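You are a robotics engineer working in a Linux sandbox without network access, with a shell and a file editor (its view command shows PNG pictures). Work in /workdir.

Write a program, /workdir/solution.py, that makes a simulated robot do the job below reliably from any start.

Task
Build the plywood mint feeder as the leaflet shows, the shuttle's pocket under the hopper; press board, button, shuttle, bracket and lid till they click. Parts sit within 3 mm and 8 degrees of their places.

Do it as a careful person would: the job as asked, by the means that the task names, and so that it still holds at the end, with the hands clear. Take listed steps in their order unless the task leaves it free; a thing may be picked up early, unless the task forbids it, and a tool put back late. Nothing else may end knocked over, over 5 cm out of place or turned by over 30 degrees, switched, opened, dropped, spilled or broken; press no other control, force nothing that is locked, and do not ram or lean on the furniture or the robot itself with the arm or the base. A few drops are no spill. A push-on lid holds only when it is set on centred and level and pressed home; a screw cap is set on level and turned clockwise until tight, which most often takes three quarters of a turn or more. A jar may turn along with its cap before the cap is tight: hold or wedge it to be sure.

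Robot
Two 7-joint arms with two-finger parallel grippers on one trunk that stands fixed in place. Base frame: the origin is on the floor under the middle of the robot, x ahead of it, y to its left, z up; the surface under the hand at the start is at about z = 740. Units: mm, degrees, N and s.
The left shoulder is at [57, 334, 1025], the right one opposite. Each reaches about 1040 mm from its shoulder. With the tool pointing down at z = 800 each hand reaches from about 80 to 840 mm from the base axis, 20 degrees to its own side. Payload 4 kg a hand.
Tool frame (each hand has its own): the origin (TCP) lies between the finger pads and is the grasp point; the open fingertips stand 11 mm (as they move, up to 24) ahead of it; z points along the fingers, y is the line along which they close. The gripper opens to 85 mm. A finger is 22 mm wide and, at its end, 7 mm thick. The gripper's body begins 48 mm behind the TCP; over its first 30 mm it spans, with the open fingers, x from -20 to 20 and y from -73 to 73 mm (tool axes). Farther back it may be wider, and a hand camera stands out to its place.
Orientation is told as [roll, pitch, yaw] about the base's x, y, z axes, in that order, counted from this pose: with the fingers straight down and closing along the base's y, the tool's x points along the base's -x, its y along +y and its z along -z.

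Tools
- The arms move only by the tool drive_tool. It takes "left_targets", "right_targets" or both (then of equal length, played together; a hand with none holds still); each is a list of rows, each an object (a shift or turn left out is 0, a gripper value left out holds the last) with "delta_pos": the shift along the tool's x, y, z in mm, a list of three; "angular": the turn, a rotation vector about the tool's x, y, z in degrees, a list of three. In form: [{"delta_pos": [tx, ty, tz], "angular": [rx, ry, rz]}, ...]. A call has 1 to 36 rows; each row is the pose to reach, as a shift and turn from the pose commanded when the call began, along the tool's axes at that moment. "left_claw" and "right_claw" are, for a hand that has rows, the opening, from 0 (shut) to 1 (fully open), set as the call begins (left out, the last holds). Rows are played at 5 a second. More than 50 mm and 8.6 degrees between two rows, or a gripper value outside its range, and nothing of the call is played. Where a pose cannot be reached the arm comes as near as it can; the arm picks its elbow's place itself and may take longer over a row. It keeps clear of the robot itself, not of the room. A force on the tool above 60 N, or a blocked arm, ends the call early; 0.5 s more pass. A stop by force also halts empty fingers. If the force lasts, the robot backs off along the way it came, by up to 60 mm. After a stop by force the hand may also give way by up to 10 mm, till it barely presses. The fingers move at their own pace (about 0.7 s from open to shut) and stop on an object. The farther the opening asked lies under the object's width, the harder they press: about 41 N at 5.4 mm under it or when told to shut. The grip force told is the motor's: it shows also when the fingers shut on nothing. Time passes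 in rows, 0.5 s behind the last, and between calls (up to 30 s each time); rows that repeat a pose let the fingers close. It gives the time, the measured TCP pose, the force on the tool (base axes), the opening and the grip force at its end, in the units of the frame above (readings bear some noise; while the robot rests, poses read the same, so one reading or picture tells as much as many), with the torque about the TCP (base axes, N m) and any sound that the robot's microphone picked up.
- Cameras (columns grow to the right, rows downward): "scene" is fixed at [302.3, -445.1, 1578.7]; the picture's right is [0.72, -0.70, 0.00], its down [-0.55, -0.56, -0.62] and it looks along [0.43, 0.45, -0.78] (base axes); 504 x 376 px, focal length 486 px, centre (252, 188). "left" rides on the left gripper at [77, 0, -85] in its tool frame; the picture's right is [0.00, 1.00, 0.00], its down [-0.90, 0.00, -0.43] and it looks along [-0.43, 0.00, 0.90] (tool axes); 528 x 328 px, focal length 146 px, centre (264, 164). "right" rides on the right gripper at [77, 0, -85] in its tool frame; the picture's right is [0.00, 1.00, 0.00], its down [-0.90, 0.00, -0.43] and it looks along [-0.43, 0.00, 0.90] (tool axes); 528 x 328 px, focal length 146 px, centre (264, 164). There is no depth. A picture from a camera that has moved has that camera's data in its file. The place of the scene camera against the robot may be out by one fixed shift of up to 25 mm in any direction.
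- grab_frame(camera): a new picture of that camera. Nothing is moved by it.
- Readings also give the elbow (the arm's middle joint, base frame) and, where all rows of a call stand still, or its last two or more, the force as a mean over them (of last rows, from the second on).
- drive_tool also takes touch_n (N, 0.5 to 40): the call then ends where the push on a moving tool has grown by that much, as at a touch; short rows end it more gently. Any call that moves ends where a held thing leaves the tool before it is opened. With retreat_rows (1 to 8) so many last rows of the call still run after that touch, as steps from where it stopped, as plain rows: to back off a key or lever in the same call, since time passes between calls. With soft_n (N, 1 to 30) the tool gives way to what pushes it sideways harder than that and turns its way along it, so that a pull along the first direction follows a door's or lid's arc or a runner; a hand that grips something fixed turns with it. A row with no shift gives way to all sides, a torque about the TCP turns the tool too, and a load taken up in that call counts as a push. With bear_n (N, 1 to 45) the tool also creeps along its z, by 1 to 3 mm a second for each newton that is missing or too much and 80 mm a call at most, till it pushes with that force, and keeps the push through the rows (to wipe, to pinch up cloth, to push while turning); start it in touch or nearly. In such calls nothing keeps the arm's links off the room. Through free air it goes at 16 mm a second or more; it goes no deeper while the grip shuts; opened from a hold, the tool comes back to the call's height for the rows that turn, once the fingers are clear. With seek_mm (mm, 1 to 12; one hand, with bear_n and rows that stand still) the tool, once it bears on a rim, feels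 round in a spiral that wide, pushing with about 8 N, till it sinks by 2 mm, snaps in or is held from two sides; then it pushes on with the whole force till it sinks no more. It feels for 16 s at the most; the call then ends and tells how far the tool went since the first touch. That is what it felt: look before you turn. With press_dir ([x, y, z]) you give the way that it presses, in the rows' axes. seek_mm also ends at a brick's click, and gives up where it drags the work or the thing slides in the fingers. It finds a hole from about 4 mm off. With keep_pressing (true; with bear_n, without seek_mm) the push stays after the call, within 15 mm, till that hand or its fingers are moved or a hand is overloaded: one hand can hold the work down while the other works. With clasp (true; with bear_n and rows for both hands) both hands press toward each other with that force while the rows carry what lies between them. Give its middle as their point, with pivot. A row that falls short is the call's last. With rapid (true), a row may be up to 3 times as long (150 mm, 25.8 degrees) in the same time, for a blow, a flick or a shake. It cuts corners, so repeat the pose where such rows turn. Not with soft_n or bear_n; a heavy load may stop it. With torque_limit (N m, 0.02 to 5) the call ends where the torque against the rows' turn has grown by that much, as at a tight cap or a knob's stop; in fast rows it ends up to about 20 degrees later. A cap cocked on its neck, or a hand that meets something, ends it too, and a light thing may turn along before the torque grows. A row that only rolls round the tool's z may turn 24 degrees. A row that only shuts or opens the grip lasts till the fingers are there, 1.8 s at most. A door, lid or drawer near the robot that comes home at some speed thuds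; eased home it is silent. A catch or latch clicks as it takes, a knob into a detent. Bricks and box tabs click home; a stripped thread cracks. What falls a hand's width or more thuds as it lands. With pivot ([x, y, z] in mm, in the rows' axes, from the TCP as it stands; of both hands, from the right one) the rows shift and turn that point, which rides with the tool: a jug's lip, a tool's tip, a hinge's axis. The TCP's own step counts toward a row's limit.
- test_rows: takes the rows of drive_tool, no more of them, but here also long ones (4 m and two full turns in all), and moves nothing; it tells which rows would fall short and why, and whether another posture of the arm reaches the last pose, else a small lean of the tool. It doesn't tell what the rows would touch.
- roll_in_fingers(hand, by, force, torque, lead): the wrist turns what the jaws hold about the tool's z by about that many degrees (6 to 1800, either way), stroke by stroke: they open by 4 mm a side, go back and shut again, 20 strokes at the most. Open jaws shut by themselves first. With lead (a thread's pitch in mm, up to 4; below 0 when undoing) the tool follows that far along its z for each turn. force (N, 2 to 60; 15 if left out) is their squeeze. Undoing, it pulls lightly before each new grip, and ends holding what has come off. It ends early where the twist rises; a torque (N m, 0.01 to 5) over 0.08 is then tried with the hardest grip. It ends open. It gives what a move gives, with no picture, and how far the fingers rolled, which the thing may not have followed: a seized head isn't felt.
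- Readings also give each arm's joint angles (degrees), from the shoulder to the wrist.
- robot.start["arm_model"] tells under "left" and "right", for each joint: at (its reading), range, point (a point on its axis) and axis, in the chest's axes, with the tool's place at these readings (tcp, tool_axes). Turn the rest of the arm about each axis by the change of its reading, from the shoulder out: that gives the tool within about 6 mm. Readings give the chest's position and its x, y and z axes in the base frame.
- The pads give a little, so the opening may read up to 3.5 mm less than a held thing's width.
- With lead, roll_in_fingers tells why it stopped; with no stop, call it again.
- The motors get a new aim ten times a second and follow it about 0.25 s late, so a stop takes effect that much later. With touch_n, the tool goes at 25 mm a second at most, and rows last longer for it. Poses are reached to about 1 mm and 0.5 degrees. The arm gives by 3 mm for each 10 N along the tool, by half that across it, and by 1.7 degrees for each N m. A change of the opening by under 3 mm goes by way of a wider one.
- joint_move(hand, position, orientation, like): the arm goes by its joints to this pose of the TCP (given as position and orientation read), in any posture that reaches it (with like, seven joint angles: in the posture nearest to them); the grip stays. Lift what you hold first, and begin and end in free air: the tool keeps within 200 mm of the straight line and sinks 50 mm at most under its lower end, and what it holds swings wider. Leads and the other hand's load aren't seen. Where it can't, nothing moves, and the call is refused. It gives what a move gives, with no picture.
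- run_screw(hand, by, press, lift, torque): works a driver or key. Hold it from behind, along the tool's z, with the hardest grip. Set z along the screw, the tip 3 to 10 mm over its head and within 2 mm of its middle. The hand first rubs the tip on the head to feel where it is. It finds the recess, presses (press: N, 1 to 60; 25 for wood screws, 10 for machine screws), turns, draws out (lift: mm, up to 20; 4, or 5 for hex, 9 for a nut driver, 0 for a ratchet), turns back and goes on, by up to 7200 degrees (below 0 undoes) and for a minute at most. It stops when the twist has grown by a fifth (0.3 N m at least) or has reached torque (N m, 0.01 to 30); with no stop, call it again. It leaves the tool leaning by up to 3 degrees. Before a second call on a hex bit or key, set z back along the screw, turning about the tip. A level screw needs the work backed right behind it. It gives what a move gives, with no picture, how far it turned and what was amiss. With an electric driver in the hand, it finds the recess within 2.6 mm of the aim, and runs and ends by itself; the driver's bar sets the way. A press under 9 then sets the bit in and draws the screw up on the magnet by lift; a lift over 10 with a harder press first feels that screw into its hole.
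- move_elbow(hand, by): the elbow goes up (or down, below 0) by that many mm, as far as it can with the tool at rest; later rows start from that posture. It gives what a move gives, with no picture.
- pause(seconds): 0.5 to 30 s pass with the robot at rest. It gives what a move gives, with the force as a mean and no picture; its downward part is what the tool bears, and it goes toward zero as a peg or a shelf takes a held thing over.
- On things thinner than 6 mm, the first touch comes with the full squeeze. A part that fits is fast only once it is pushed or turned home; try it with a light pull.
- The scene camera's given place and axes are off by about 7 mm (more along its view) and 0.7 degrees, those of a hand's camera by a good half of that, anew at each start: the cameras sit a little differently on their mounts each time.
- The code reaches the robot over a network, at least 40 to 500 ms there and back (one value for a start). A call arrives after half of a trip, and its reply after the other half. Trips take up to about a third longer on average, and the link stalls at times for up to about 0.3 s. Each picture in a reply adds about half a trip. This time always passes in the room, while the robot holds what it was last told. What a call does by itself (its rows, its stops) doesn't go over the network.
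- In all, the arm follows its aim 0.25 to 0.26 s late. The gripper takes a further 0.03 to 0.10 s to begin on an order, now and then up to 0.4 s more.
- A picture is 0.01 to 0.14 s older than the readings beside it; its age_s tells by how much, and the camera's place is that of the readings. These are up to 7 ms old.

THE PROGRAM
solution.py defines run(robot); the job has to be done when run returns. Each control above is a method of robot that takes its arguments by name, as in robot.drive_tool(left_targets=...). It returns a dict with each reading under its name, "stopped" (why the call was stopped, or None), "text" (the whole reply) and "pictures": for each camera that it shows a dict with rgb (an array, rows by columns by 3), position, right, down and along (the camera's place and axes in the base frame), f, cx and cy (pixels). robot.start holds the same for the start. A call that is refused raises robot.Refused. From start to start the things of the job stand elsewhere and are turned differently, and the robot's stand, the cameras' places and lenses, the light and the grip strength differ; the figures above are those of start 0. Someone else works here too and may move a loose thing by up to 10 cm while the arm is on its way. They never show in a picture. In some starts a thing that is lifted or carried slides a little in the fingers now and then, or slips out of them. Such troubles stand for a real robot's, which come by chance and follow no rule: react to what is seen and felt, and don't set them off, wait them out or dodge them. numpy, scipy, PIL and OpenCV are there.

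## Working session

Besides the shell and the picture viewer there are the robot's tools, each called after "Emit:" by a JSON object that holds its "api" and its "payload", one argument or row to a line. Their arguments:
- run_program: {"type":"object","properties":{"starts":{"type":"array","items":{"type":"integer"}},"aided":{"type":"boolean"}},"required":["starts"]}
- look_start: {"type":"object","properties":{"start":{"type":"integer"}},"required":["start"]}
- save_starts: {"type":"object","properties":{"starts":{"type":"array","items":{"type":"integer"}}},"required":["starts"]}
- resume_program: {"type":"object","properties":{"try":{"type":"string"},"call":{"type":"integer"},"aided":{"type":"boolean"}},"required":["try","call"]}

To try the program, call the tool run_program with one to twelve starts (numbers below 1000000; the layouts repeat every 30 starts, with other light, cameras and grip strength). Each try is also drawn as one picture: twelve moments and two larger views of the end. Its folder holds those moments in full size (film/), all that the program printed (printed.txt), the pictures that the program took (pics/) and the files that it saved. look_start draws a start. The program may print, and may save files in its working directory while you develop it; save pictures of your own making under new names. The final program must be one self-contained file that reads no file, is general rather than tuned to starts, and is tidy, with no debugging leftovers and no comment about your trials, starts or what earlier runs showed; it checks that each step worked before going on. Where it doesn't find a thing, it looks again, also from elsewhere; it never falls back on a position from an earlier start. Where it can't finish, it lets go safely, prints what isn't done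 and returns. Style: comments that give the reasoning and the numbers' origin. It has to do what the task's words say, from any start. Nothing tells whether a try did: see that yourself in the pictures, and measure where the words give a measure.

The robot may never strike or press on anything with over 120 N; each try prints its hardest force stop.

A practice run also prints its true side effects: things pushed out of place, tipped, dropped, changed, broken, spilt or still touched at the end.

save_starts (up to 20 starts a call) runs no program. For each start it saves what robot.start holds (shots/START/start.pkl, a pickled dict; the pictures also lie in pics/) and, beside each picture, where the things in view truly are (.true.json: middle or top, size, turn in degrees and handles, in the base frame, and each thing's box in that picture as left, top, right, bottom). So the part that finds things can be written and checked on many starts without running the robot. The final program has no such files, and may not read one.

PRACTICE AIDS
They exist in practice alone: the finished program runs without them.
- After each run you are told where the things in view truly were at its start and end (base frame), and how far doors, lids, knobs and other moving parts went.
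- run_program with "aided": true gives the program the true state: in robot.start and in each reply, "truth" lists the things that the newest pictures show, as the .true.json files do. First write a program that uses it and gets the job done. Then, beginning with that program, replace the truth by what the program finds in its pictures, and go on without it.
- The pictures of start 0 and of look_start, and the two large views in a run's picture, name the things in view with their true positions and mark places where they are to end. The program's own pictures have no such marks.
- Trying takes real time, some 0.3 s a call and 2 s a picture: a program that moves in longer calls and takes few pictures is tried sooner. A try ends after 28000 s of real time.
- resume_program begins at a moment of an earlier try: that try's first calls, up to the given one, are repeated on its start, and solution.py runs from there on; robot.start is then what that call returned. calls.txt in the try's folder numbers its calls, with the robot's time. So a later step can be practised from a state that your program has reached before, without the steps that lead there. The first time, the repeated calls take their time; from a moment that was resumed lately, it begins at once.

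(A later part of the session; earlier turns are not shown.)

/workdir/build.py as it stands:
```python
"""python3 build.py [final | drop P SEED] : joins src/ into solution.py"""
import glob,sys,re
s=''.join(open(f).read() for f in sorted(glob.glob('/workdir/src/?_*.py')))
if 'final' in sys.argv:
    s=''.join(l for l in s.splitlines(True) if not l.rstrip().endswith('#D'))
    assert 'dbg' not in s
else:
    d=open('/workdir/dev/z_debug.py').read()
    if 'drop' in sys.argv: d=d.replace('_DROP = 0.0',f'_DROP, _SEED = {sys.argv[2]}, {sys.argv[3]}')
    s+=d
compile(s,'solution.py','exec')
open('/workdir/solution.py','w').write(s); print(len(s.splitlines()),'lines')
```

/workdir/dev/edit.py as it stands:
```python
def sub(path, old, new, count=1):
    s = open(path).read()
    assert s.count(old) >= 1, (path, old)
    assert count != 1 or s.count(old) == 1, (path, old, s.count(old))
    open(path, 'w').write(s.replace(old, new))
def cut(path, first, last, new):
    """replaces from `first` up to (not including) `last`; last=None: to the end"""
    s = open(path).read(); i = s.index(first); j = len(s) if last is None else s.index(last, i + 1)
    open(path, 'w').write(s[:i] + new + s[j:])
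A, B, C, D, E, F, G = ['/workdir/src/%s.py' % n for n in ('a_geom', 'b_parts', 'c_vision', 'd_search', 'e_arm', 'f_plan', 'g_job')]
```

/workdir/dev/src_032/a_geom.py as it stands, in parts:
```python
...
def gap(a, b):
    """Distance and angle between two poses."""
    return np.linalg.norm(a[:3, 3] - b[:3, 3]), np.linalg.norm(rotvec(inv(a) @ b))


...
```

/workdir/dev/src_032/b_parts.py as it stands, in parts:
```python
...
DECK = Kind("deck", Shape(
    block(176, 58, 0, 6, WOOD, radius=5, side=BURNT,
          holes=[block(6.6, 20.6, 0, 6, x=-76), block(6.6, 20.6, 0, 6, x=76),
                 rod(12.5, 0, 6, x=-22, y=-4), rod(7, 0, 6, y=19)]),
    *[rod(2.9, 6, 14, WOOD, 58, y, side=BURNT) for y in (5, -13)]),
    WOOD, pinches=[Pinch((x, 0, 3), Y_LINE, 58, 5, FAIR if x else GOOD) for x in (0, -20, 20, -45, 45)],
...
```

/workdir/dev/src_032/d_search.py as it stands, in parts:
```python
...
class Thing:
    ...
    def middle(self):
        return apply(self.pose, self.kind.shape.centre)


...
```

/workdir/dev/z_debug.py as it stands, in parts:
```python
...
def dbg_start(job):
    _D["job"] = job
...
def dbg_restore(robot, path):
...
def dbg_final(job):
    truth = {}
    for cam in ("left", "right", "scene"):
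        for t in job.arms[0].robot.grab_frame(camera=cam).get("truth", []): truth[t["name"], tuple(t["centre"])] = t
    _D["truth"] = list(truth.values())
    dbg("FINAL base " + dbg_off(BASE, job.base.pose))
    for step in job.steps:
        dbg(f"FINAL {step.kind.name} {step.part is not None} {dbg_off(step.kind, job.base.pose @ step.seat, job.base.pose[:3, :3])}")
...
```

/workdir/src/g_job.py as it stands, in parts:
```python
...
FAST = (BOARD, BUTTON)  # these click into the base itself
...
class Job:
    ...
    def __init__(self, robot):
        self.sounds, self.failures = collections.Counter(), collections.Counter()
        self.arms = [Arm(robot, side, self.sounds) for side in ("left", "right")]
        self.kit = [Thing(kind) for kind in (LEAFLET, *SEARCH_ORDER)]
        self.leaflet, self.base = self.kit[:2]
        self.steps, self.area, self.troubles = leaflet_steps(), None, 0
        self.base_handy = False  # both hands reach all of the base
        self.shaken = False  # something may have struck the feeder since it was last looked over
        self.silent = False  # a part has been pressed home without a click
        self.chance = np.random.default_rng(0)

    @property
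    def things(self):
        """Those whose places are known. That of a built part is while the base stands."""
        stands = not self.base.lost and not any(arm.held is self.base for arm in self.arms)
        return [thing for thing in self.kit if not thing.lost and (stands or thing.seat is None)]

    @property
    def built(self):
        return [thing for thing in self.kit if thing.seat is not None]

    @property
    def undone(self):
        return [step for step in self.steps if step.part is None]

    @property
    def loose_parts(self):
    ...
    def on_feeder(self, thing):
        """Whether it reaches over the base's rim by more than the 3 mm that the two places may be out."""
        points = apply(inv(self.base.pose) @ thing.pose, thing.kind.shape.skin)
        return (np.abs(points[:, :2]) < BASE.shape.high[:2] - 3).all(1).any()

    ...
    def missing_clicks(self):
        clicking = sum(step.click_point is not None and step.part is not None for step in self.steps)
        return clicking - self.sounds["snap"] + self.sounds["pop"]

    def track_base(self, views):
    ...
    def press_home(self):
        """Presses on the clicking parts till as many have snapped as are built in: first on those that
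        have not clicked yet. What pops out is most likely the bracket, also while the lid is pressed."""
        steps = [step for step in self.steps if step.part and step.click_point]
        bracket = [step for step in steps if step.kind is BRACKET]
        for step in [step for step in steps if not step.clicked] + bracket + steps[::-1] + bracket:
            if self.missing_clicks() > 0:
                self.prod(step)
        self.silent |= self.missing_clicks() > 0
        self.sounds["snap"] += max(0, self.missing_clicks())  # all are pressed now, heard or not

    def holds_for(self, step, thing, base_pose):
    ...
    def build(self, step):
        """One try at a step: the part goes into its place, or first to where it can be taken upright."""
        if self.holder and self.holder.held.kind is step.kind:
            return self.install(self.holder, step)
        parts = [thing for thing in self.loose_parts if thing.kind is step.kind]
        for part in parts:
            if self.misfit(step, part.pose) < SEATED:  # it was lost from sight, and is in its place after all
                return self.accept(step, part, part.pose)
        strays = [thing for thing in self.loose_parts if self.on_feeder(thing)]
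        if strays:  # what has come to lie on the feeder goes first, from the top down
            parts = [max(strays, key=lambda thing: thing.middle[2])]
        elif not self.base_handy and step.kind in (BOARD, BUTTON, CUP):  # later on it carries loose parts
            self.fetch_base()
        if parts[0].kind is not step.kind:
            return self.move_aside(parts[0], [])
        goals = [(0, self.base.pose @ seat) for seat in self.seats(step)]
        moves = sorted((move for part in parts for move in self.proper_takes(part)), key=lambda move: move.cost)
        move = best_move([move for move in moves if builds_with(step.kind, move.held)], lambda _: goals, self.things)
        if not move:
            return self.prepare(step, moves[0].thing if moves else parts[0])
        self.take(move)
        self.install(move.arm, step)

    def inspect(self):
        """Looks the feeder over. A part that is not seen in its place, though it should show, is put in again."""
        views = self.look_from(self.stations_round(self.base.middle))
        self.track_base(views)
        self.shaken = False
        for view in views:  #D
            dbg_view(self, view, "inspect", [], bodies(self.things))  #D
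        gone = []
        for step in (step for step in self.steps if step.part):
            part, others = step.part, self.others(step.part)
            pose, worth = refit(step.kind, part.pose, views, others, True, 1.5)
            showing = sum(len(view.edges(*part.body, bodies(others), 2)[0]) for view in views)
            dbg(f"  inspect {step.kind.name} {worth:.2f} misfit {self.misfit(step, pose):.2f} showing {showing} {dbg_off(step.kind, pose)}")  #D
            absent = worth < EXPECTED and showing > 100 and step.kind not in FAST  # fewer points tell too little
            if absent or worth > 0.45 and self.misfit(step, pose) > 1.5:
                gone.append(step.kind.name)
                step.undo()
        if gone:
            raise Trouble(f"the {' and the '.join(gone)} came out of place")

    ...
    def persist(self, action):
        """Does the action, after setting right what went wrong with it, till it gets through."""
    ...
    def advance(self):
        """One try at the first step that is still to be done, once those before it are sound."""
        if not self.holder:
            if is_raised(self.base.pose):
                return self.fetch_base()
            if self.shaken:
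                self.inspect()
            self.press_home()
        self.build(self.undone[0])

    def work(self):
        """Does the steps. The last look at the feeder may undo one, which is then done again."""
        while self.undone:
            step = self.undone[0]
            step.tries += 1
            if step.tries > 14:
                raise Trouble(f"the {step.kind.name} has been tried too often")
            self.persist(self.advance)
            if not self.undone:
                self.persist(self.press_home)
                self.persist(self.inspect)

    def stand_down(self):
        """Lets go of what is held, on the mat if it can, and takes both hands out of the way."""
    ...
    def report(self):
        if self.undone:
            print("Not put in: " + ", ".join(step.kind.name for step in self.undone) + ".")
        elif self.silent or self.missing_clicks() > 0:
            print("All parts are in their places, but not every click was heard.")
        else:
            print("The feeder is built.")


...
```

View /workdir/runs/036_start354/film.png

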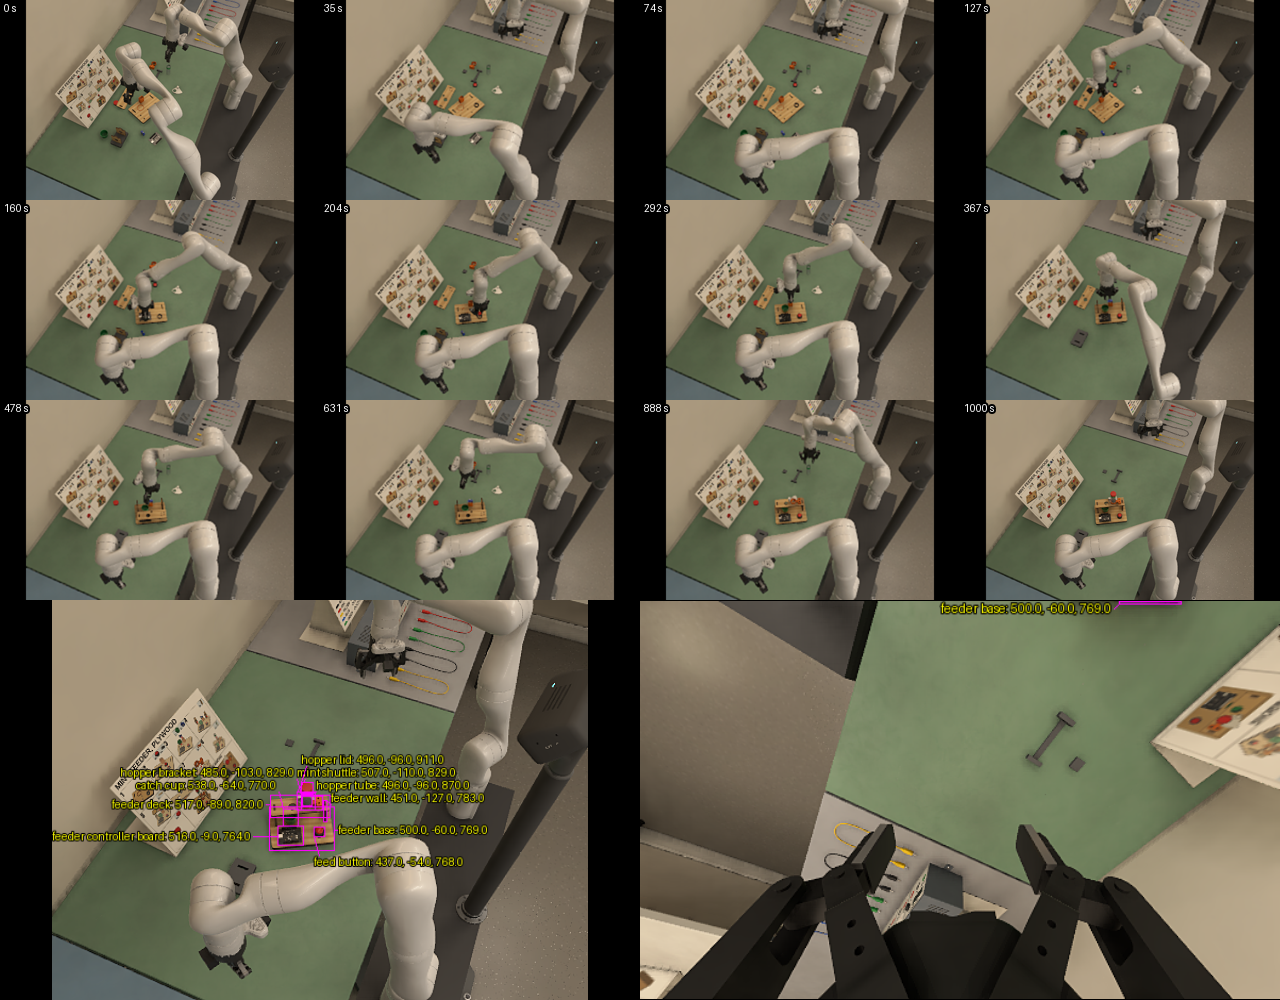

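```bash
cd /workdir && awk '{printf "%s:%d:%s ", $1,$2,substr($4,1,1)}' runs/036_start354/calls.txt | tr ' ' '\n' | sed -n 55,312p | tr '\n' ' '; python3 - <<'EOF'
import cv2, numpy as np, glob
fs=sorted(glob.glob('runs/036_start354/pics/*t.png'))
sel=[f for f in fs if 231<=int(f.split('/')[-1][:3])<=390]
ims=[]
for f in sel:
    im=cv2.imread(f)[:, 74:454].copy(); im=cv2.resize(im,(285,246),interpolation=cv2.INTER_AREA); cv2.putText(im,f.split('/')[-1][:5],(5,18),0,0.6,(0,255,255),2); ims.append(im)
while len(ims)%7: ims.append(np.zeros_like(ims[0]))
cv2.imwrite('/tmp/s354.png',np.vstack([np.hstack(ims[i:i+7]) for i in range(0,len(ims),7)]))
EOF
python3 build.py
```

```text
55:142:d 56:143:d 57:145:d 58:145:g 59:150:d 60:150:g 61:151:d 62:153:d 63:154:d 64:155:d 65:155:g 66:157:d 67:159:d 68:159:g 69:161:d 70:162:d 71:163:d 72:164:d 73:165:d 74:166:d 75:167:d 76:171:d 77:172:d 78:173:d 79:173:g 80:175:d 81:176:d 82:180:d 83:181:d 84:182:d 85:182:g 86:184:d 87:186:d 88:186:g 89:190:d 90:194:d 91:194:g 92:196:d 93:197:d 94:199:d 95:199:g 96:200:d 97:204:d 98:204:g 99:206:d 100:207:d 101:210:d 102:211:d 103:213:d 104:213:g 105:214:d 106:216:d 107:216:g 108:221:d 109:226:d 110:227:d 111:232:d 112:232:g 113:234:d 114:235:d 115:236:d 116:237:d 117:238:d 118:238:g 119:240:d 120:244:d 121:244:g 122:246:d 123:247:d 124:250:d 125:252:d 126:253:d 127:253:g 128:254:d 129:256:d 130:256:g 131:259:d 132:264:d 133:265:d 134:270:d 135:272:d 136:272:g 137:274:d 138:275:d 139:277:d 140:277:d 141:278:d 142:279:g 143:280:d 144:284:d 145:285:d 146:285:g 147:287:d 148:288:d 149:291:d 150:293:d 151:294:d 152:294:g 153:295:d 154:298:d 155:298:g 156:301:d 157:305:d 158:310:d 159:311:d 160:311:g 161:313:d 162:314:d 163:316:d 164:317:d 165:317:g 166:319:d 167:323:d 168:323:g 169:324:d 170:325:d 171:326:d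 172:327:d 173:328:d 174:329:d 175:330:d 176:334:d 177:335:d 178:337:d 179:337:g 180:338:d 181:340:d 182:340:g 183:344:d 184:344:g 185:346:d 186:348:d 187:349:d 188:349:g 189:351:d 190:355:d 191:355:g 192:356:d 193:360:d 194:361:d 195:363:d 196:363:g 197:364:d 198:366:d 199:366:g 200:380:d 201:385:d 202:386:d 203:392:d 204:393:d 205:393:g 206:394:d 207:396:d 208:398:d 209:398:g 210:400:d 211:404:d 212:405:d 213:405:g 214:407:d 215:410:d 216:411:d 217:412:d 218:413:g 219:416:d 220:416:g 221:417:d 222:419:d 223:420:d 224:420:g 225:422:d 226:426:d 227:428:d 228:429:d 229:433:d 230:433:g 231:438:d 232:438:g 233:443:d 234:443:g 235:477:d 236:481:d 237:481:g 238:486:d 239:486:g 240:491:d 241:491:g 242:497:d 243:500:d 244:501:g 245:505:d 246:505:g 247:510:d 248:510:g 249:541:d 250:546:d 251:546:d 252:550:d 253:551:g 254:553:d 255:553:g 256:557:d 257:557:g 258:561:d 259:561:g 260:562:d 261:567:d 262:567:g 263:570:d 264:570:g 265:573:d 266:576:d 267:576:g 268:579:d 269:579:g 270:582:d 271:582:g 272:587:d 273:587:g 274:588:d 275:592:d 276:592:g 277:595:d 278:595:g 279:630:d 280:634:d 281:634:g 282:639:d 283:639:g 284:643:d 285:643:g 286:678:d 287:682:d 288:682:g 289:687:d 290:687:g 291:691:d 292:691:g 293:700:d 294:704:d 295:705:d 296:708:d 297:710:d 298:713:d 299:714:d 300:718:d 301:723:d 302:724:d 303:724:g 304:725:d 305:726:d 306:728:d 307:730:d 308:730:g 309:732:d 310:734:d 311:734:g 312:736:d 2553 lines
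```

Emit:
{"api": "run_program", "payload": {
  "starts": [354],
  "aided": true
}}

```text
start 354: the program ran to its end; ended at 627 s after 338 calls; force stops 0; side effects: none; picture: runs/037_start354/film.png
truly, at the start (base frame, mm): feeder base middle [540.0, -89.0, 769.0], turned -112.0 degrees; micro servo middle [487.0, 86.0, 757.0], turned -29.0 degrees; catch cup middle [691.0, 182.0, 755.0], turned -136.0 degrees; feeder wall middle [600.0, 195.0, 783.0], turned -90.0 degrees; feeder wall middle [600.0, 140.0, 783.0], turned -90.0 degrees; feeder deck middle [693.0, -110.0, 753.0], turned -89.0 degrees; hopper tube middle [518.0, -406.0, 782.0], turned -50.0 degrees; feeder controller board middle [405.0, 86.0, 745.0], turned -110.0 degrees; feed button middle [558.0, -268.0, 751.0], turned -122.0 degrees; mint shuttle middle [410.0, -293.0, 749.0], turned 116.0 degrees; hopper bracket middle [641.0, -427.0, 748.0], turned 91.0 degrees; hopper lid middle [733.0, -46.0, 746.0], turned 18.0 degrees; feeder leaflet middle [884.0, -34.0, 873.0], turned -94.0 degrees
truly, at the end (base frame, mm): feeder base middle [501.0, -61.0, 769.0], turned -150.0 degrees; catch cup middle [539.0, -65.0, 770.0], turned -167.0 degrees; feeder wall middle [452.0, -128.0, 783.0], turned -150.0 degrees; feeder deck middle [518.0, -90.0, 820.0], turned -150.0 degrees; hopper tube middle [498.0, -98.0, 870.0], turned -8.0 degrees; feeder controller board middle [517.0, -10.0, 764.0], turned -150.0 degrees; feed button middle [438.0, -55.0, 768.0], turned -93.0 degrees; mint shuttle middle [507.0, -112.0, 829.0], turned -150.0 degrees; hopper bracket middle [486.0, -105.0, 829.0], turned -152.0 degrees; hopper lid middle [498.0, -98.0, 910.0],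 turned 19.0 degrees
The feeder is built.
```

```bash
cd /workdir && cp dev/final_033.py solution.py && python3 dev/ev.py 037 | cut -c1-300; grep -n "TROUBLE\|heard\|prod\|inspect board\|find again" runs/037_start354/log.txt | cut -c1-200
```

```text
== 354 ok down 0; take deck 0/0 p0.0;
28:[169/73]   5 N: [0.2 0.4 0.4] [-0.2 -0.   0.2] F [-1.3 -0.4  4.1] o 54.1 {'heard': 'snap'} 
37:[200/92]   5 N: [-0.4  0.1  0.9] [-0.2  0.1 -0.1] F [-2.  -1.4  4.9] o 30.7 {'heard': 'snap'} 
97:[447/234]   5 N: [ 0.6  0.  -0.1] [ 0.2 -0.1  0.4] F [-1.5 -0.7  6.2] o 14.4 {'heard': 'snap'} 
114:[509/274]   5 N: [ 2.6  0.8 -1.5] [ 0.1 -0.4 -0.4] F [-0.6  0.4  4.2] o 34.2 {'heard': 'snap'} 
136:[594/321] prod lid left 4 N [-0.1 -0.6  0.6] [-0.3  0.7  4.1] 
137:[596/322] prod lid left 10 N [ 0.2 -1.  -0.5] [-0.8  2.1  9.5] {'heard': 'snap'} 
139:(v66)(v67)(v68)[620/334]   inspect board 0.67 misfit 0.44 showing 409 <T [-0.1  0.   1.1] y-1 t0/2>
```

View /tmp/s354.png

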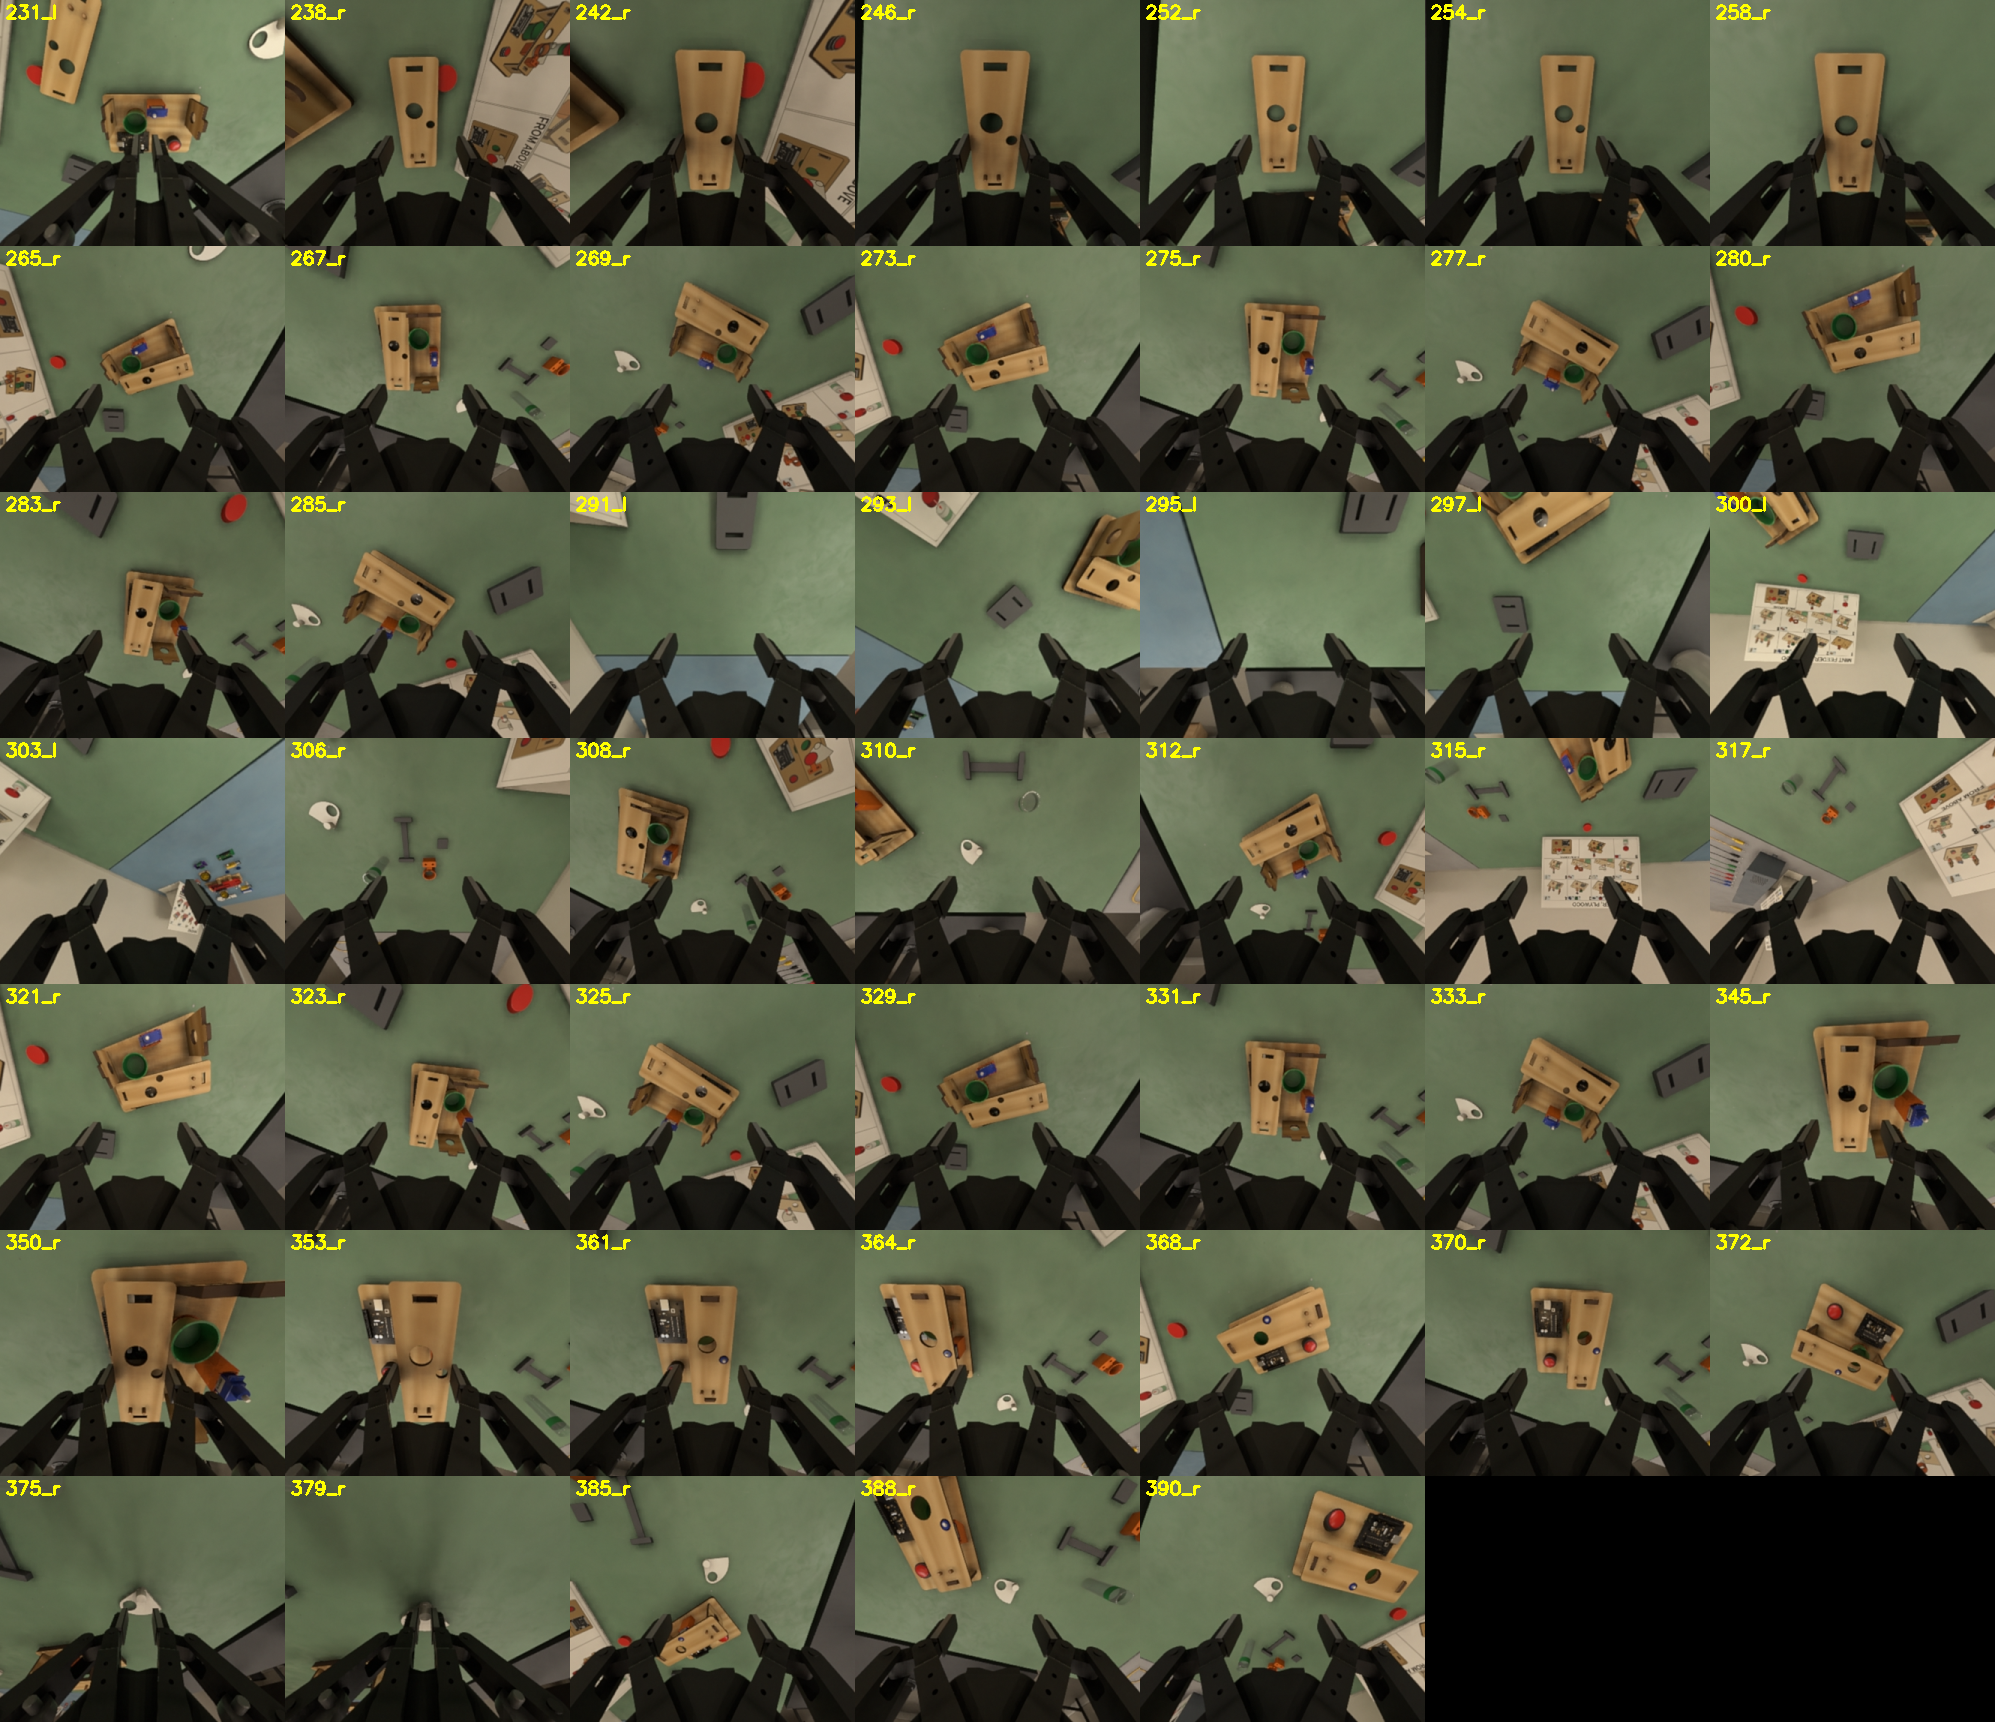

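```bash
cd /workdir && cat > solution.py <<'EOF'
def run(robot):
    print(robot.start["stopped"], "| heard:", robot.start.get("heard"), robot.start["right_position"], robot.start["right_opening"])
    r = robot.pause(seconds=2); print("then", r.get("heard"))
    seen = {}
    for cam in ("right", "scene"):
        for t in robot.grab_frame(camera=cam).get("truth", []): seen[t["name"]] = t
    for n, t in seen.items():
        if any(k in n for k in ("board", "button", "deck", "base")): print({k: v for k, v in t.items() if k not in ("box", "size")})
EOF
```

```text
(no output)
```

Emit:
{"api": "resume_program", "payload": {
  "try": "036_start354",
  "call": 226,
  "aided": true
}}

```text
start 354: the program ran to its end; ended at 429 s after 3 calls; force stops 0; side effects: none; picture: runs/038_start354/film.png
truly, at the start (base frame, mm): feeder base middle [540.0, -89.0, 769.0], turned -112.0 degrees; micro servo middle [487.0, 86.0, 757.0], turned -29.0 degrees; catch cup middle [691.0, 182.0, 755.0], turned -136.0 degrees; feeder wall middle [600.0, 195.0, 783.0], turned -90.0 degrees; feeder wall middle [600.0, 140.0, 783.0], turned -90.0 degrees; feeder deck middle [693.0, -110.0, 753.0], turned -89.0 degrees; hopper tube middle [518.0, -406.0, 782.0], turned -50.0 degrees; feeder controller board middle [405.0, 86.0, 745.0], turned -110.0 degrees; feed button middle [558.0, -268.0, 751.0], turned -122.0 degrees; mint shuttle middle [410.0, -293.0, 749.0], turned 116.0 degrees; hopper bracket middle [641.0, -427.0, 748.0], turned 91.0 degrees; hopper lid middle [733.0, -46.0, 746.0], turned 18.0 degrees; feeder leaflet middle [884.0, -34.0, 873.0], turned -94.0 degrees
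truly, at the end (base frame, mm): feeder base middle [500.0, -60.0, 769.0], turned -150.0 degrees; micro servo middle [522.0, -108.0, 807.0], turned -151.0 degrees; catch cup middle [538.0, -64.0, 770.0], turned -167.0 degrees; feeder wall middle [583.0, -52.0, 783.0], turned -150.0 degrees; feeder wall middle [451.0, -127.0, 783.0], turned -150.0 degrees; feeder deck middle [482.0, -35.0, 783.0], turned -154.0 degrees; hopper tube middle [518.0, -406.0, 782.0], turned -50.0 degrees; feeder controller board middle [516.0, -9.0, 765.0], turned -151.0 degrees; feed button middle [437.0, -54.0, 768.0], turned -93.0 degrees; mint shuttle middle [410.0, -293.0, 749.0], turned 116.0 degrees; hopper bracket middle [641.0, -427.0, 748.0], turned 91.0 degrees; hopper lid middle [734.0, -46.0, 746.0], turned 18.0 degrees; feeder leaflet middle [884.0, -34.0, 873.0], turned -94.0 degrees
stopped in row 18 (right hand): the held thing left the tool; the commanded pose is now the measured one | heard: pop [517.6, -90.9, 857.8] 0.0
then None
{'name': 'feeder base', 'centre': [500.0, -60.0, 769.0], 'yaw': -150.0, 'tilt': 0, 'foot_top_z': [740.0, 799.0]}
{'name': 'feeder deck', 'centre': [482.0, -35.0, 783.0], 'yaw': -154.0, 'tilt': 5, 'foot_top_z': [768.0, 798.0]}
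{'name': 'feeder controller board', 'centre': [516.0, -9.0, 765.0], 'yaw': -151.0, 'tilt': 0, 'foot_top_z': [760.0, 770.0]}
{'name': 'feed button', 'centre': [437.0, -54.0, 768.0], 'yaw': -93.0, 'tilt': 0, 'foot_top_z': [756.0, 779.0]}
```

```bash
cd /workdir && cp dev/final_033.py solution.py
```

```text
(no output)
```

```bash
cd /workdir && cat > /tmp/e.py <<'EOF'
exec(open('/workdir/dev/edit.py').read())
sub(G, '''        self.silent = False  # a part has been pressed home without a click
''', '''        self.unheard = 0  # clicks that pressing has failed to bring about
''')
sub(G, '''    @property
    def holder(self):
''', '''    @property
    def strays(self):
        """Loose parts that have come to lie on the feeder."""
        return [thing for thing in self.loose_parts if self.on_feeder(thing)]

    @property
    def holder(self):
''')
sub(G, '''        return clicking - self.sounds["snap"] + self.sounds["pop"]
''', '''        return clicking - self.sounds["snap"] + self.sounds["pop"] - self.unheard
''')
sub(G, '''        self.silent |= self.missing_clicks() > 0
        self.sounds["snap"] += max(0, self.missing_clicks())  # all are pressed now, heard or not
''', '''        self.unheard += self.missing_clicks()  # this also keeps a late click from counting for the next part
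''')
sub(G, '''        strays = [thing for thing in self.loose_parts if self.on_feeder(thing)]
        if strays:  # what has come to lie on the feeder goes first, from the top down
            parts = [max(strays, key=lambda thing: thing.middle[2])]
''', '''        if self.strays:  # they go first, from the top down
            parts = [max(self.strays, key=lambda thing: thing.middle[2])]
''')
sub(G, '''        gone = []
        for step in (step for step in self.steps if step.part):
''', '''        gone, covered = [], FAST if self.strays else ()  # these lie lowest, and get their turn once it is cleared
        for step in (step for step in self.steps if step.part and step.kind not in covered):
''')
sub(G, '''                self.inspect()
            self.press_home()
''', '''                self.inspect()
            if not self.strays:  # else the fingers may not get at what has popped out
                self.press_home()
''')
sub(G, '''            if not self.undone:
                self.persist(self.press_home)
''', '''            if not self.undone:
                self.unheard = min(self.unheard, 0)  # a last try for those
                self.persist(self.press_home)
''')
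sub(G, '''        elif self.silent or self.missing_clicks() > 0:''', '''        elif self.missing_clicks() + self.unheard > 0:''')
EOF
python3 /tmp/e.py; grep -n "silent" src/*.py dev/z_debug.py; python3 dev/lint.py; grep -n "deck" runs/037_start354/log.txt | cut -c1-120 | head -14; ls runs/037_start354 | grep pkl | sed -n 33,44p
```

```text
2425 lines
once run 2414
attr never read set()
methods never used []
no docstring: []
longest 118
2:[88/41] found deck 0.87
7:[88/41] found deck stand 0.45
76:(v33)(v34)[379/192] confirm deck [0.83, 0.7] moved [0.3 1. ] False <T [-0.7  0.  -0.5] y-1 t13/12>
77:(v35)[383/194] take deck right tilt 2/14 pinch 5.0 w 58 cost 6.9 off [-0.4 -0.4 -0.3]
78:[384/196]   grip taken deck o 57.9 f 42.3 0.39 | 0.79 [-1.1 -0.2  0. ] [ 0.1 -0.2  0.7] <T [-0.6 -0.   0.8] y-1 t12/1
79:(v36)[391/200]   grip hover deck o 57.9 f 42.3 0.78 | 0.79 [ 0.  -0.   0.3] [ 0.  0. -0.] | 0.79 [ 0.  -0.   0.3] [ 0
80:(v37)[396/202] set down deck lean 0 off [-0.7  0.5  0.3] force [-0.7 -0.5  2.4]
81:[398/205] confirm deck [0.88, 0.72] moved [0.9 0.8] False <T [-0.   0.  -0.2] y-0 t0/0>
82:(v38)[401/207] confirm deck [0.88, 0.71] moved [0.3 0.2] False <T [ 0.2 -0.1 -0.2] y-0 t0/0>
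83:(v39)[405/209] take deck right tilt 0/0 pinch 0.0 w 58 cost 0.9 off [ 0.4 -0.2  0.5]
84:[406/211]   grip taken deck o 58.2 f 42.5 0.61 | 0.88 [-0.7 -0.2  0. ] [-0.3  0.2 -0. ] <T [-0.5 -0.   0.2] y-0 t0/0>
85:(v40)[412/214]   grip hover deck o 58.2 f 42.6 0.50 | *0.84 [ 0.  -0.   2.4] [0. 0. 0.] | *0.84 [ 0.  -0.   2.4] [0. 
90:[423/222]   seated deck 0.85 misfit 0.12 [-0.   0.2  0.2] [-0.4 -0.1  0.1] <T [ 0.3  0.2 -0.2] y0 t0/0> <T [ 0.4 -0. 
145:[620/334]   inspect deck 0.86 misfit 0.34 showing 256 <T [-0.2  0.1 -0.8] y0 t0/0>
v033_seated.pkl
v034_seated.pkl
v035_confirm.pkl
v036_taken.pkl
v037_hover.pkl
v038_confirm.pkl
v039_confirm.pkl
v040_taken.pkl
v041_hover.pkl
v042_seated.pkl
v043_seated.pkl
v044_confirm.pkl
```

```bash
cd /workdir && cat > /tmp/t.py <<'EOF'

def run(robot):
    job = dbg_restore(robot, "/workdir/runs/037_start354/v041_hover.pkl"); dbg_start(job)
    for part in job.built:
        step = min((s for s in job.undone if s.kind is part.kind), key=lambda s: gap(s.seat, part.seat)[0])
        step.part, step.clicked = part, step.click_point is not None
    deck = next(t for t in job.kit if t.kind is DECK); deck.lost = True
    job.sounds.update(snap=2, pop=1); job.base_handy = True
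    for arm in job.arms: arm.twisted = False
    try:
        job.work()
    except Trouble as trouble:
        print(f"Giving up: {trouble}.")
    finally:
        job.stand_down(); job.report()
    print(job.sounds, job.unheard)
    dbg_final(job)
EOF
python3 build.py && cat /tmp/t.py >> solution.py
```

```text
2558 lines
```

Emit:
{"api": "resume_program", "payload": {
  "try": "036_start354",
  "call": 226,
  "aided": true
}}

```text
start 354: the program ran to its end; ended at 1628 s after 347 calls; force stops 0; side effects: none; picture: runs/039_start354/film.png
truly, at the start (base frame, mm): feeder base middle [540.0, -89.0, 769.0], turned -112.0 degrees; micro servo middle [487.0, 86.0, 757.0], turned -29.0 degrees; catch cup middle [691.0, 182.0, 755.0], turned -136.0 degrees; feeder wall middle [600.0, 195.0, 783.0], turned -90.0 degrees; feeder wall middle [600.0, 140.0, 783.0], turned -90.0 degrees; feeder deck middle [693.0, -110.0, 753.0], turned -89.0 degrees; hopper tube middle [518.0, -406.0, 782.0], turned -50.0 degrees; feeder controller board middle [405.0, 86.0, 745.0], turned -110.0 degrees; feed button middle [558.0, -268.0, 751.0], turned -122.0 degrees; mint shuttle middle [410.0, -293.0, 749.0], turned 116.0 degrees; hopper bracket middle [641.0, -427.0, 748.0], turned 91.0 degrees; hopper lid middle [733.0, -46.0, 746.0], turned 18.0 degrees; feeder leaflet middle [884.0, -34.0, 873.0], turned -94.0 degrees
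truly, at the end (base frame, mm): feeder base middle [507.0, -63.0, 769.0], turned -148.0 degrees; micro servo middle [531.0, -111.0, 807.0], turned -148.0 degrees; catch cup middle [545.0, -65.0, 770.0], turned -165.0 degrees; feeder wall middle [590.0, -55.0, 786.0], turned -148.0 degrees; feeder wall middle [461.0, -132.0, 783.0], turned -148.0 degrees; feeder deck middle [493.0, -29.0, 787.0], turned -161.0 degrees; hopper tube middle [518.0, -406.0, 782.0], turned -50.0 degrees; feeder controller board middle [521.0, -12.0, 764.0], turned -149.0 degrees; mint shuttle middle [410.0, -293.0, 749.0], turned 116.0 degrees; hopper bracket middle [641.0, -427.0, 748.0], turned 91.0 degrees; hopper lid middle [734.0, -46.0, 746.0], turned 18.0 degrees
Trying again: a part has popped out.
Trying again: the part left the fingers.
Trying again: the fingers did not close on the deck.
Trying again: the part left the fingers.
Trying again: the deck was not found.
Trying again: the deck was not found.
Trying again: the deck was not found.
Trying again: the deck was not found.
Trying again: the deck was not found.
Giving up: the deck was not found.
Not put in: deck, shuttle, bracket, tube, lid.
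Counter({'snap': 3, 'pop': 1}) 0
```

```bash
cd /workdir && cp dev/final_033.py solution.py && grep -n "TROUBLE\|heard\|prod\|inspect board\|find again\|take \|FINAL" runs/039_start354/log.txt | cut -c1-170
```

```text
1:[444/8] find again deck 0.81 (array([481. , -35.3, 775.2]), -154, 5) <T [ 0.5 -0.1  0.9] y0 t5/5>
8:(v7)[504/20] take deck right tilt 0/5 pinch 0.0 w 58 cost 0.7 off [-1.1 -0.1  0.1]
10:(v8)[505/22] TROUBLE a part has popped out
15:(v11)(v12)(v13)[533/37]   inspect board 0.63 misfit 0.32 showing 701 <T [-0.6 -0.3  0.3] y-1 t0/1>
21:[550/42] prod button right 4 N [0.2 0.7 0.5] [-0.3 -0.8  2.8] 
22:[553/43] prod button right 10 N [0.3 0.7 0.4] [-1.4 -1.6 10.6] 
23:[556/44] prod button right 16 N [0.3 0.7 0.3] [-4.  -3.1 17.3] 
24:[566/48] prod board right 4 N [ 1.  -0.5 -2.9] [-1.1 -0.7  4.1] {'heard': 'snap'} 
26:(v14)[578/56] take deck right tilt 0/0 pinch 0.0 w 58 cost 1.1 off [ 0.1 -0.1  0.1]
29:[584/60] TROUBLE the part left the fingers
30:[601/68] find again deck 0.82 (array([448.7,  -4.4, 767.4]), -142, 145) <T [ 0.1 -0.2 -0.7] y0 t144/145>
37:(v22)[665/82] take deck left tilt 121/47 pinch 6.3 w 56 cost 10.0 off [-0.4  0.6  1.1]
39:[668/84] TROUBLE the fingers did not close on the deck
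40:[694/95] find again deck 0.73 (array([435.4,  38.7, 740.4]), -132, 0) <T [-0.5  0.3 -0.4] y-0 t0/0>
42:(v26)(v27)(v28)[728/102]   inspect board 0.62 misfit 0.21 showing 641 <T [-0.5 -0.6  0.2] y-1 t0/2>
49:(v29)[739/106] take deck right tilt 0/0 pinch 0.0 w 58 cost 1.5 off [-0.2  0.7 -0.3]
53:[745/110] TROUBLE the part left the fingers
54:[760/117] find again deck 0.20 (array([528.4, -85.5, 780.9]), 34, 169) <T [-34.3  55.7  12.9] y165 t35/169>
55:(v31)(v32)(v33)[843/146] find again deck 0.05 (array([525.3, -90.7, 813. ]), -147, 1) <T [-32.4  61.9 -33. ] y-14 t35/1>
56:(v34)(v35)(v36)[891/153] find again deck 0.00 None 
57:(v37)(v38)(v39)[891/153] TROUBLE the deck was not found
58:[939/160] find again deck 0.21 (array([527.4, -85.6, 778.9]), 32, 4) <T [-34.4  57.1   1.2] y167 t35/4>
59:(v40)(v41)(v42)[1022/189] find again deck 0.00 None 
60:(v43)(v44)(v45)[1022/189] TROUBLE the deck was not found
61:[1070/196] find again deck 0.07 (array([527.4, -89. , 803.5]), -149, 9) <T [-34.1  61.1 -23.4] y-12 t35/9>
62:(v46)(v47)(v48)[1152/225] find again deck 0.00 None 
63:(v49)(v50)(v51)[1152/225] TROUBLE the deck was not found
64:[1200/232] find again deck 0.23 (array([523.4, -81.9, 771.3]), 24, 175) <T [-30.1  52.4  22.7] y175 t35/175>
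65:(v52)(v53)(v54)[1283/261] find again deck 0.00 None 
66:(v55)(v56)(v57)[1283/261] TROUBLE the deck was not found
67:[1331/268] find again deck 0.20 (array([527.7, -86. , 778. ]), 32, 4) <T [-34.8  57.6   2.1] y167 t35/4>
68:(v58)(v59)(v60)[1414/297] find again deck 0.00 None 
69:(v61)(v62)(v63)[1414/297] TROUBLE the deck was not found
70:[1462/304] find again deck 0.19 (array([528.7, -88. , 783.9]), 32, 169) <T [-35.2  57.8  10. ] y167 t35/169>
71:(v64)(v65)(v66)[1545/333] find again deck 0.05 (array([525.2, -87.8, 806.5]), -149, 1) <T [-32.2  58.8 -26.5] y-12 t35/1>
72:(v67)(v68)(v69)[1593/340] find again deck 0.00 None 
73:(v70)(v71)(v72)[1628/342] FINAL base <T [-0.4 -0.5 -0.5] y0 t0/0>
74:[1628/342] FINAL board True <T [0.6 0.2 0. ] y-1 t0/0>
75:[1628/342] FINAL button True 
76:[1628/342] FINAL cup True <T [ 0.3 -0.1  0. ] y0 t0/0>
77:[1628/342] FINAL servo True <T [-0.1  0.7  1. ] y0 t0/0>
78:[1628/342] FINAL wall True <T [1.8 3.1 3. ] y0 t5/0>
79:[1628/342] FINAL wall True <T [-0.   0.7  0. ] y0 t0/0>
80:[1628/342] FINAL deck False <T [ -5.4 -70.1 -33. ] y-13 t35/0>
81:[1628/342] FINAL shuttle False <T [184.3  97.6 -79.4] y-96 t0/0>
82:[1628/342] FINAL bracket False <T [ 42.9 350.3 -81.5] y-121 t8/0>
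83:[1628/342] FINAL tube False <T [149.7 267.7 -88. ] y0 t0/0>
84:[1628/342] FINAL lid False <T [-223.4   75.2 -163.4] y0 t0/0>
```

```bash
cd /workdir && sed -n '25,29p;48,53p' runs/039_start354/log.txt | cut -c1-230; python3 - <<'EOF'
import cv2, numpy as np, glob
fs=[glob.glob(f'runs/039_start354/v0{n}_*.jpg')[0] for n in (31,32,33,40)]
ims=[cv2.imread(f)[:520,200:900] for f in fs]
cv2.imwrite('/tmp/a.png',np.vstack([np.hstack(ims[:2]),np.hstack(ims[2:])]))
EOF
sed -n '/^def search(/,/^def search_fallen/p' src/d_search.py
```

```text
[573/52] confirm deck [0.86, 0.69, 0.73] moved [0.4 0.1] False <T [ 0.2  0.3 -0.4] y0 t0/0>
(v14)[578/56] take deck right tilt 0/0 pinch 0.0 w 58 cost 1.1 off [ 0.1 -0.1  0.1]
[580/58]   grip taken deck o 58.0 f 42.2 0.82 | 0.86 [-0.  -0.1  0. ] [ 0.3  0.4 -0. ] <T [-0.4 -0.5  0.3] y0 t0/0>
(v15)[584/60]     reply right {} F [ 0.3 -0.2 -0.2] {'stopped': 'stopped in row 14 (right hand): the held thing left the tool; the commanded pose is now the measured one', 'stopped in row 14 (right hand)': 'the held thing left the
[584/60] TROUBLE the part left the fingers
[736/104] confirm deck [0.86, 0.69, 0.74] moved [0.3 0.3] False <T [-0.3  0.2 -0.3] y-0 t0/0>
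(v29)[739/106] take deck right tilt 0/0 pinch 0.0 w 58 cost 1.5 off [-0.2  0.7 -0.3]
[740/108]   grip taken deck o 58.2 f 42.5 0.80 | 0.83 [-0.2 -0.1 -0. ] [0.1 0.4 0.2] <T [-0.2  0.3  0.1] y-1 t0/0>
(v30)[745/110]     miss right [ 0.5 -2.2  8.4] 0.2 {}
[745/110]     reply right {} F [ 0.5 -0.5 -0.6] {'stopped': 'stopped in row 12 (right hand): the held thing left the tool; the commanded pose is now the measured one', 'stopped in row 12 (right hand)': 'the held thing left the too
[745/110] TROUBLE the part left the fingers
def search(kind, views, things, area, falls=None):
    """The pose in the area that the views bear out best, and its merit; the things are known.

    The thing is taken to lie as it was laid out, or else in one of the attitudes `falls`, on the mat
    or on top of other things.
    """
    shape, fallen = kind.shape, falls is not None
    masks = [view.unclaimed(things) for view in views]
    ground = ndimage.grey_opening(height_map(things), size=5) if fallen else np.full(MAP_X.shape, TABLE)
    guesses = []
    for cell in seeds(kind, views, masks, area, ground, fallen):
        for height, rest in itertools.product({TABLE, round(ground[cell])}, falls if fallen else kind.rests):
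            guesses += guesses_at(kind, rest, np.array([MAP_X[cell], MAP_Y[cell], height]), views, masks)
    tried, best = [], (None, 0.0)
    for score, pose in sorted(guesses, key=lambda guess: -guess[0]):
        if len(tried) == (10 if fallen else 5) or score < 0.02:
            break
        if any(gap(pose, other)[0] < 0.4 * shape.radius and gap(pose, other)[1] < 18 for other in tried):
            continue
        tried.append(pose)
        middle = apply(pose, shape.centre)
        near = [views[k] for k in best_views(views, masks, middle, shape.radius, 6)]
        if near:
            wide = max(3.0, min(9.0, 0.12 * shape.radius * near[0].scale(middle)))
            pose = fit(shape, pose, near, doubt_of(kind, pose, 6, fallen), bodies(things),
                       (wide, wide, 0.7 * wide, 3, 2, 2))
            best = max(best, (pose, (fallen_merit if fallen else merit)(kind, pose, near, things)), key=worth_of)
    return best


def shake(kind, best, views, things):
    """Tries poses round the best (pose, merit) so far, since what lies on or between other things is at
    no height or angle that could be guessed.

    Most tries are a little askew, and moved toward what is under them. The rest are the other way round,
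    since a thing's ends may look alike from afar, or on another of its faces.
    """
    chance, heights, centre = np.random.default_rng(0), height_map(things), kind.shape.centre
    faces = itertools.cycle(kind.rests[:1] + kind.falls)
    for number in range(80):
        pose = best[0]
        if number % 8 == 0:
            pose = flipped(kind, pose, number % 3)
        elif number % 8 == 4:
            face = next(faces)
            pose = swing(pose[:3, :3] @ face[2, :3], UP) @ pose
            pose = shift(*apply(best[0], centre) - apply(pose, centre)) @ pose
        else:
            pose = nudged(pose, chance.normal(0, (4, 4, 4, 12, 12, 8)), centred(kind.shape, pose))
            points = apply(pose, kind.shape.skin)
            pose = shift(z=chance.random() * min(20, (heights[cell_of(points)] - points[:, 2]).max())) @ pose
        best = max(best, refit(kind, pose, views, things, True, 5, fallen_merit), key=worth_of)
    return best[0]


def search_fallen(kind, views, things, area, likely):
```

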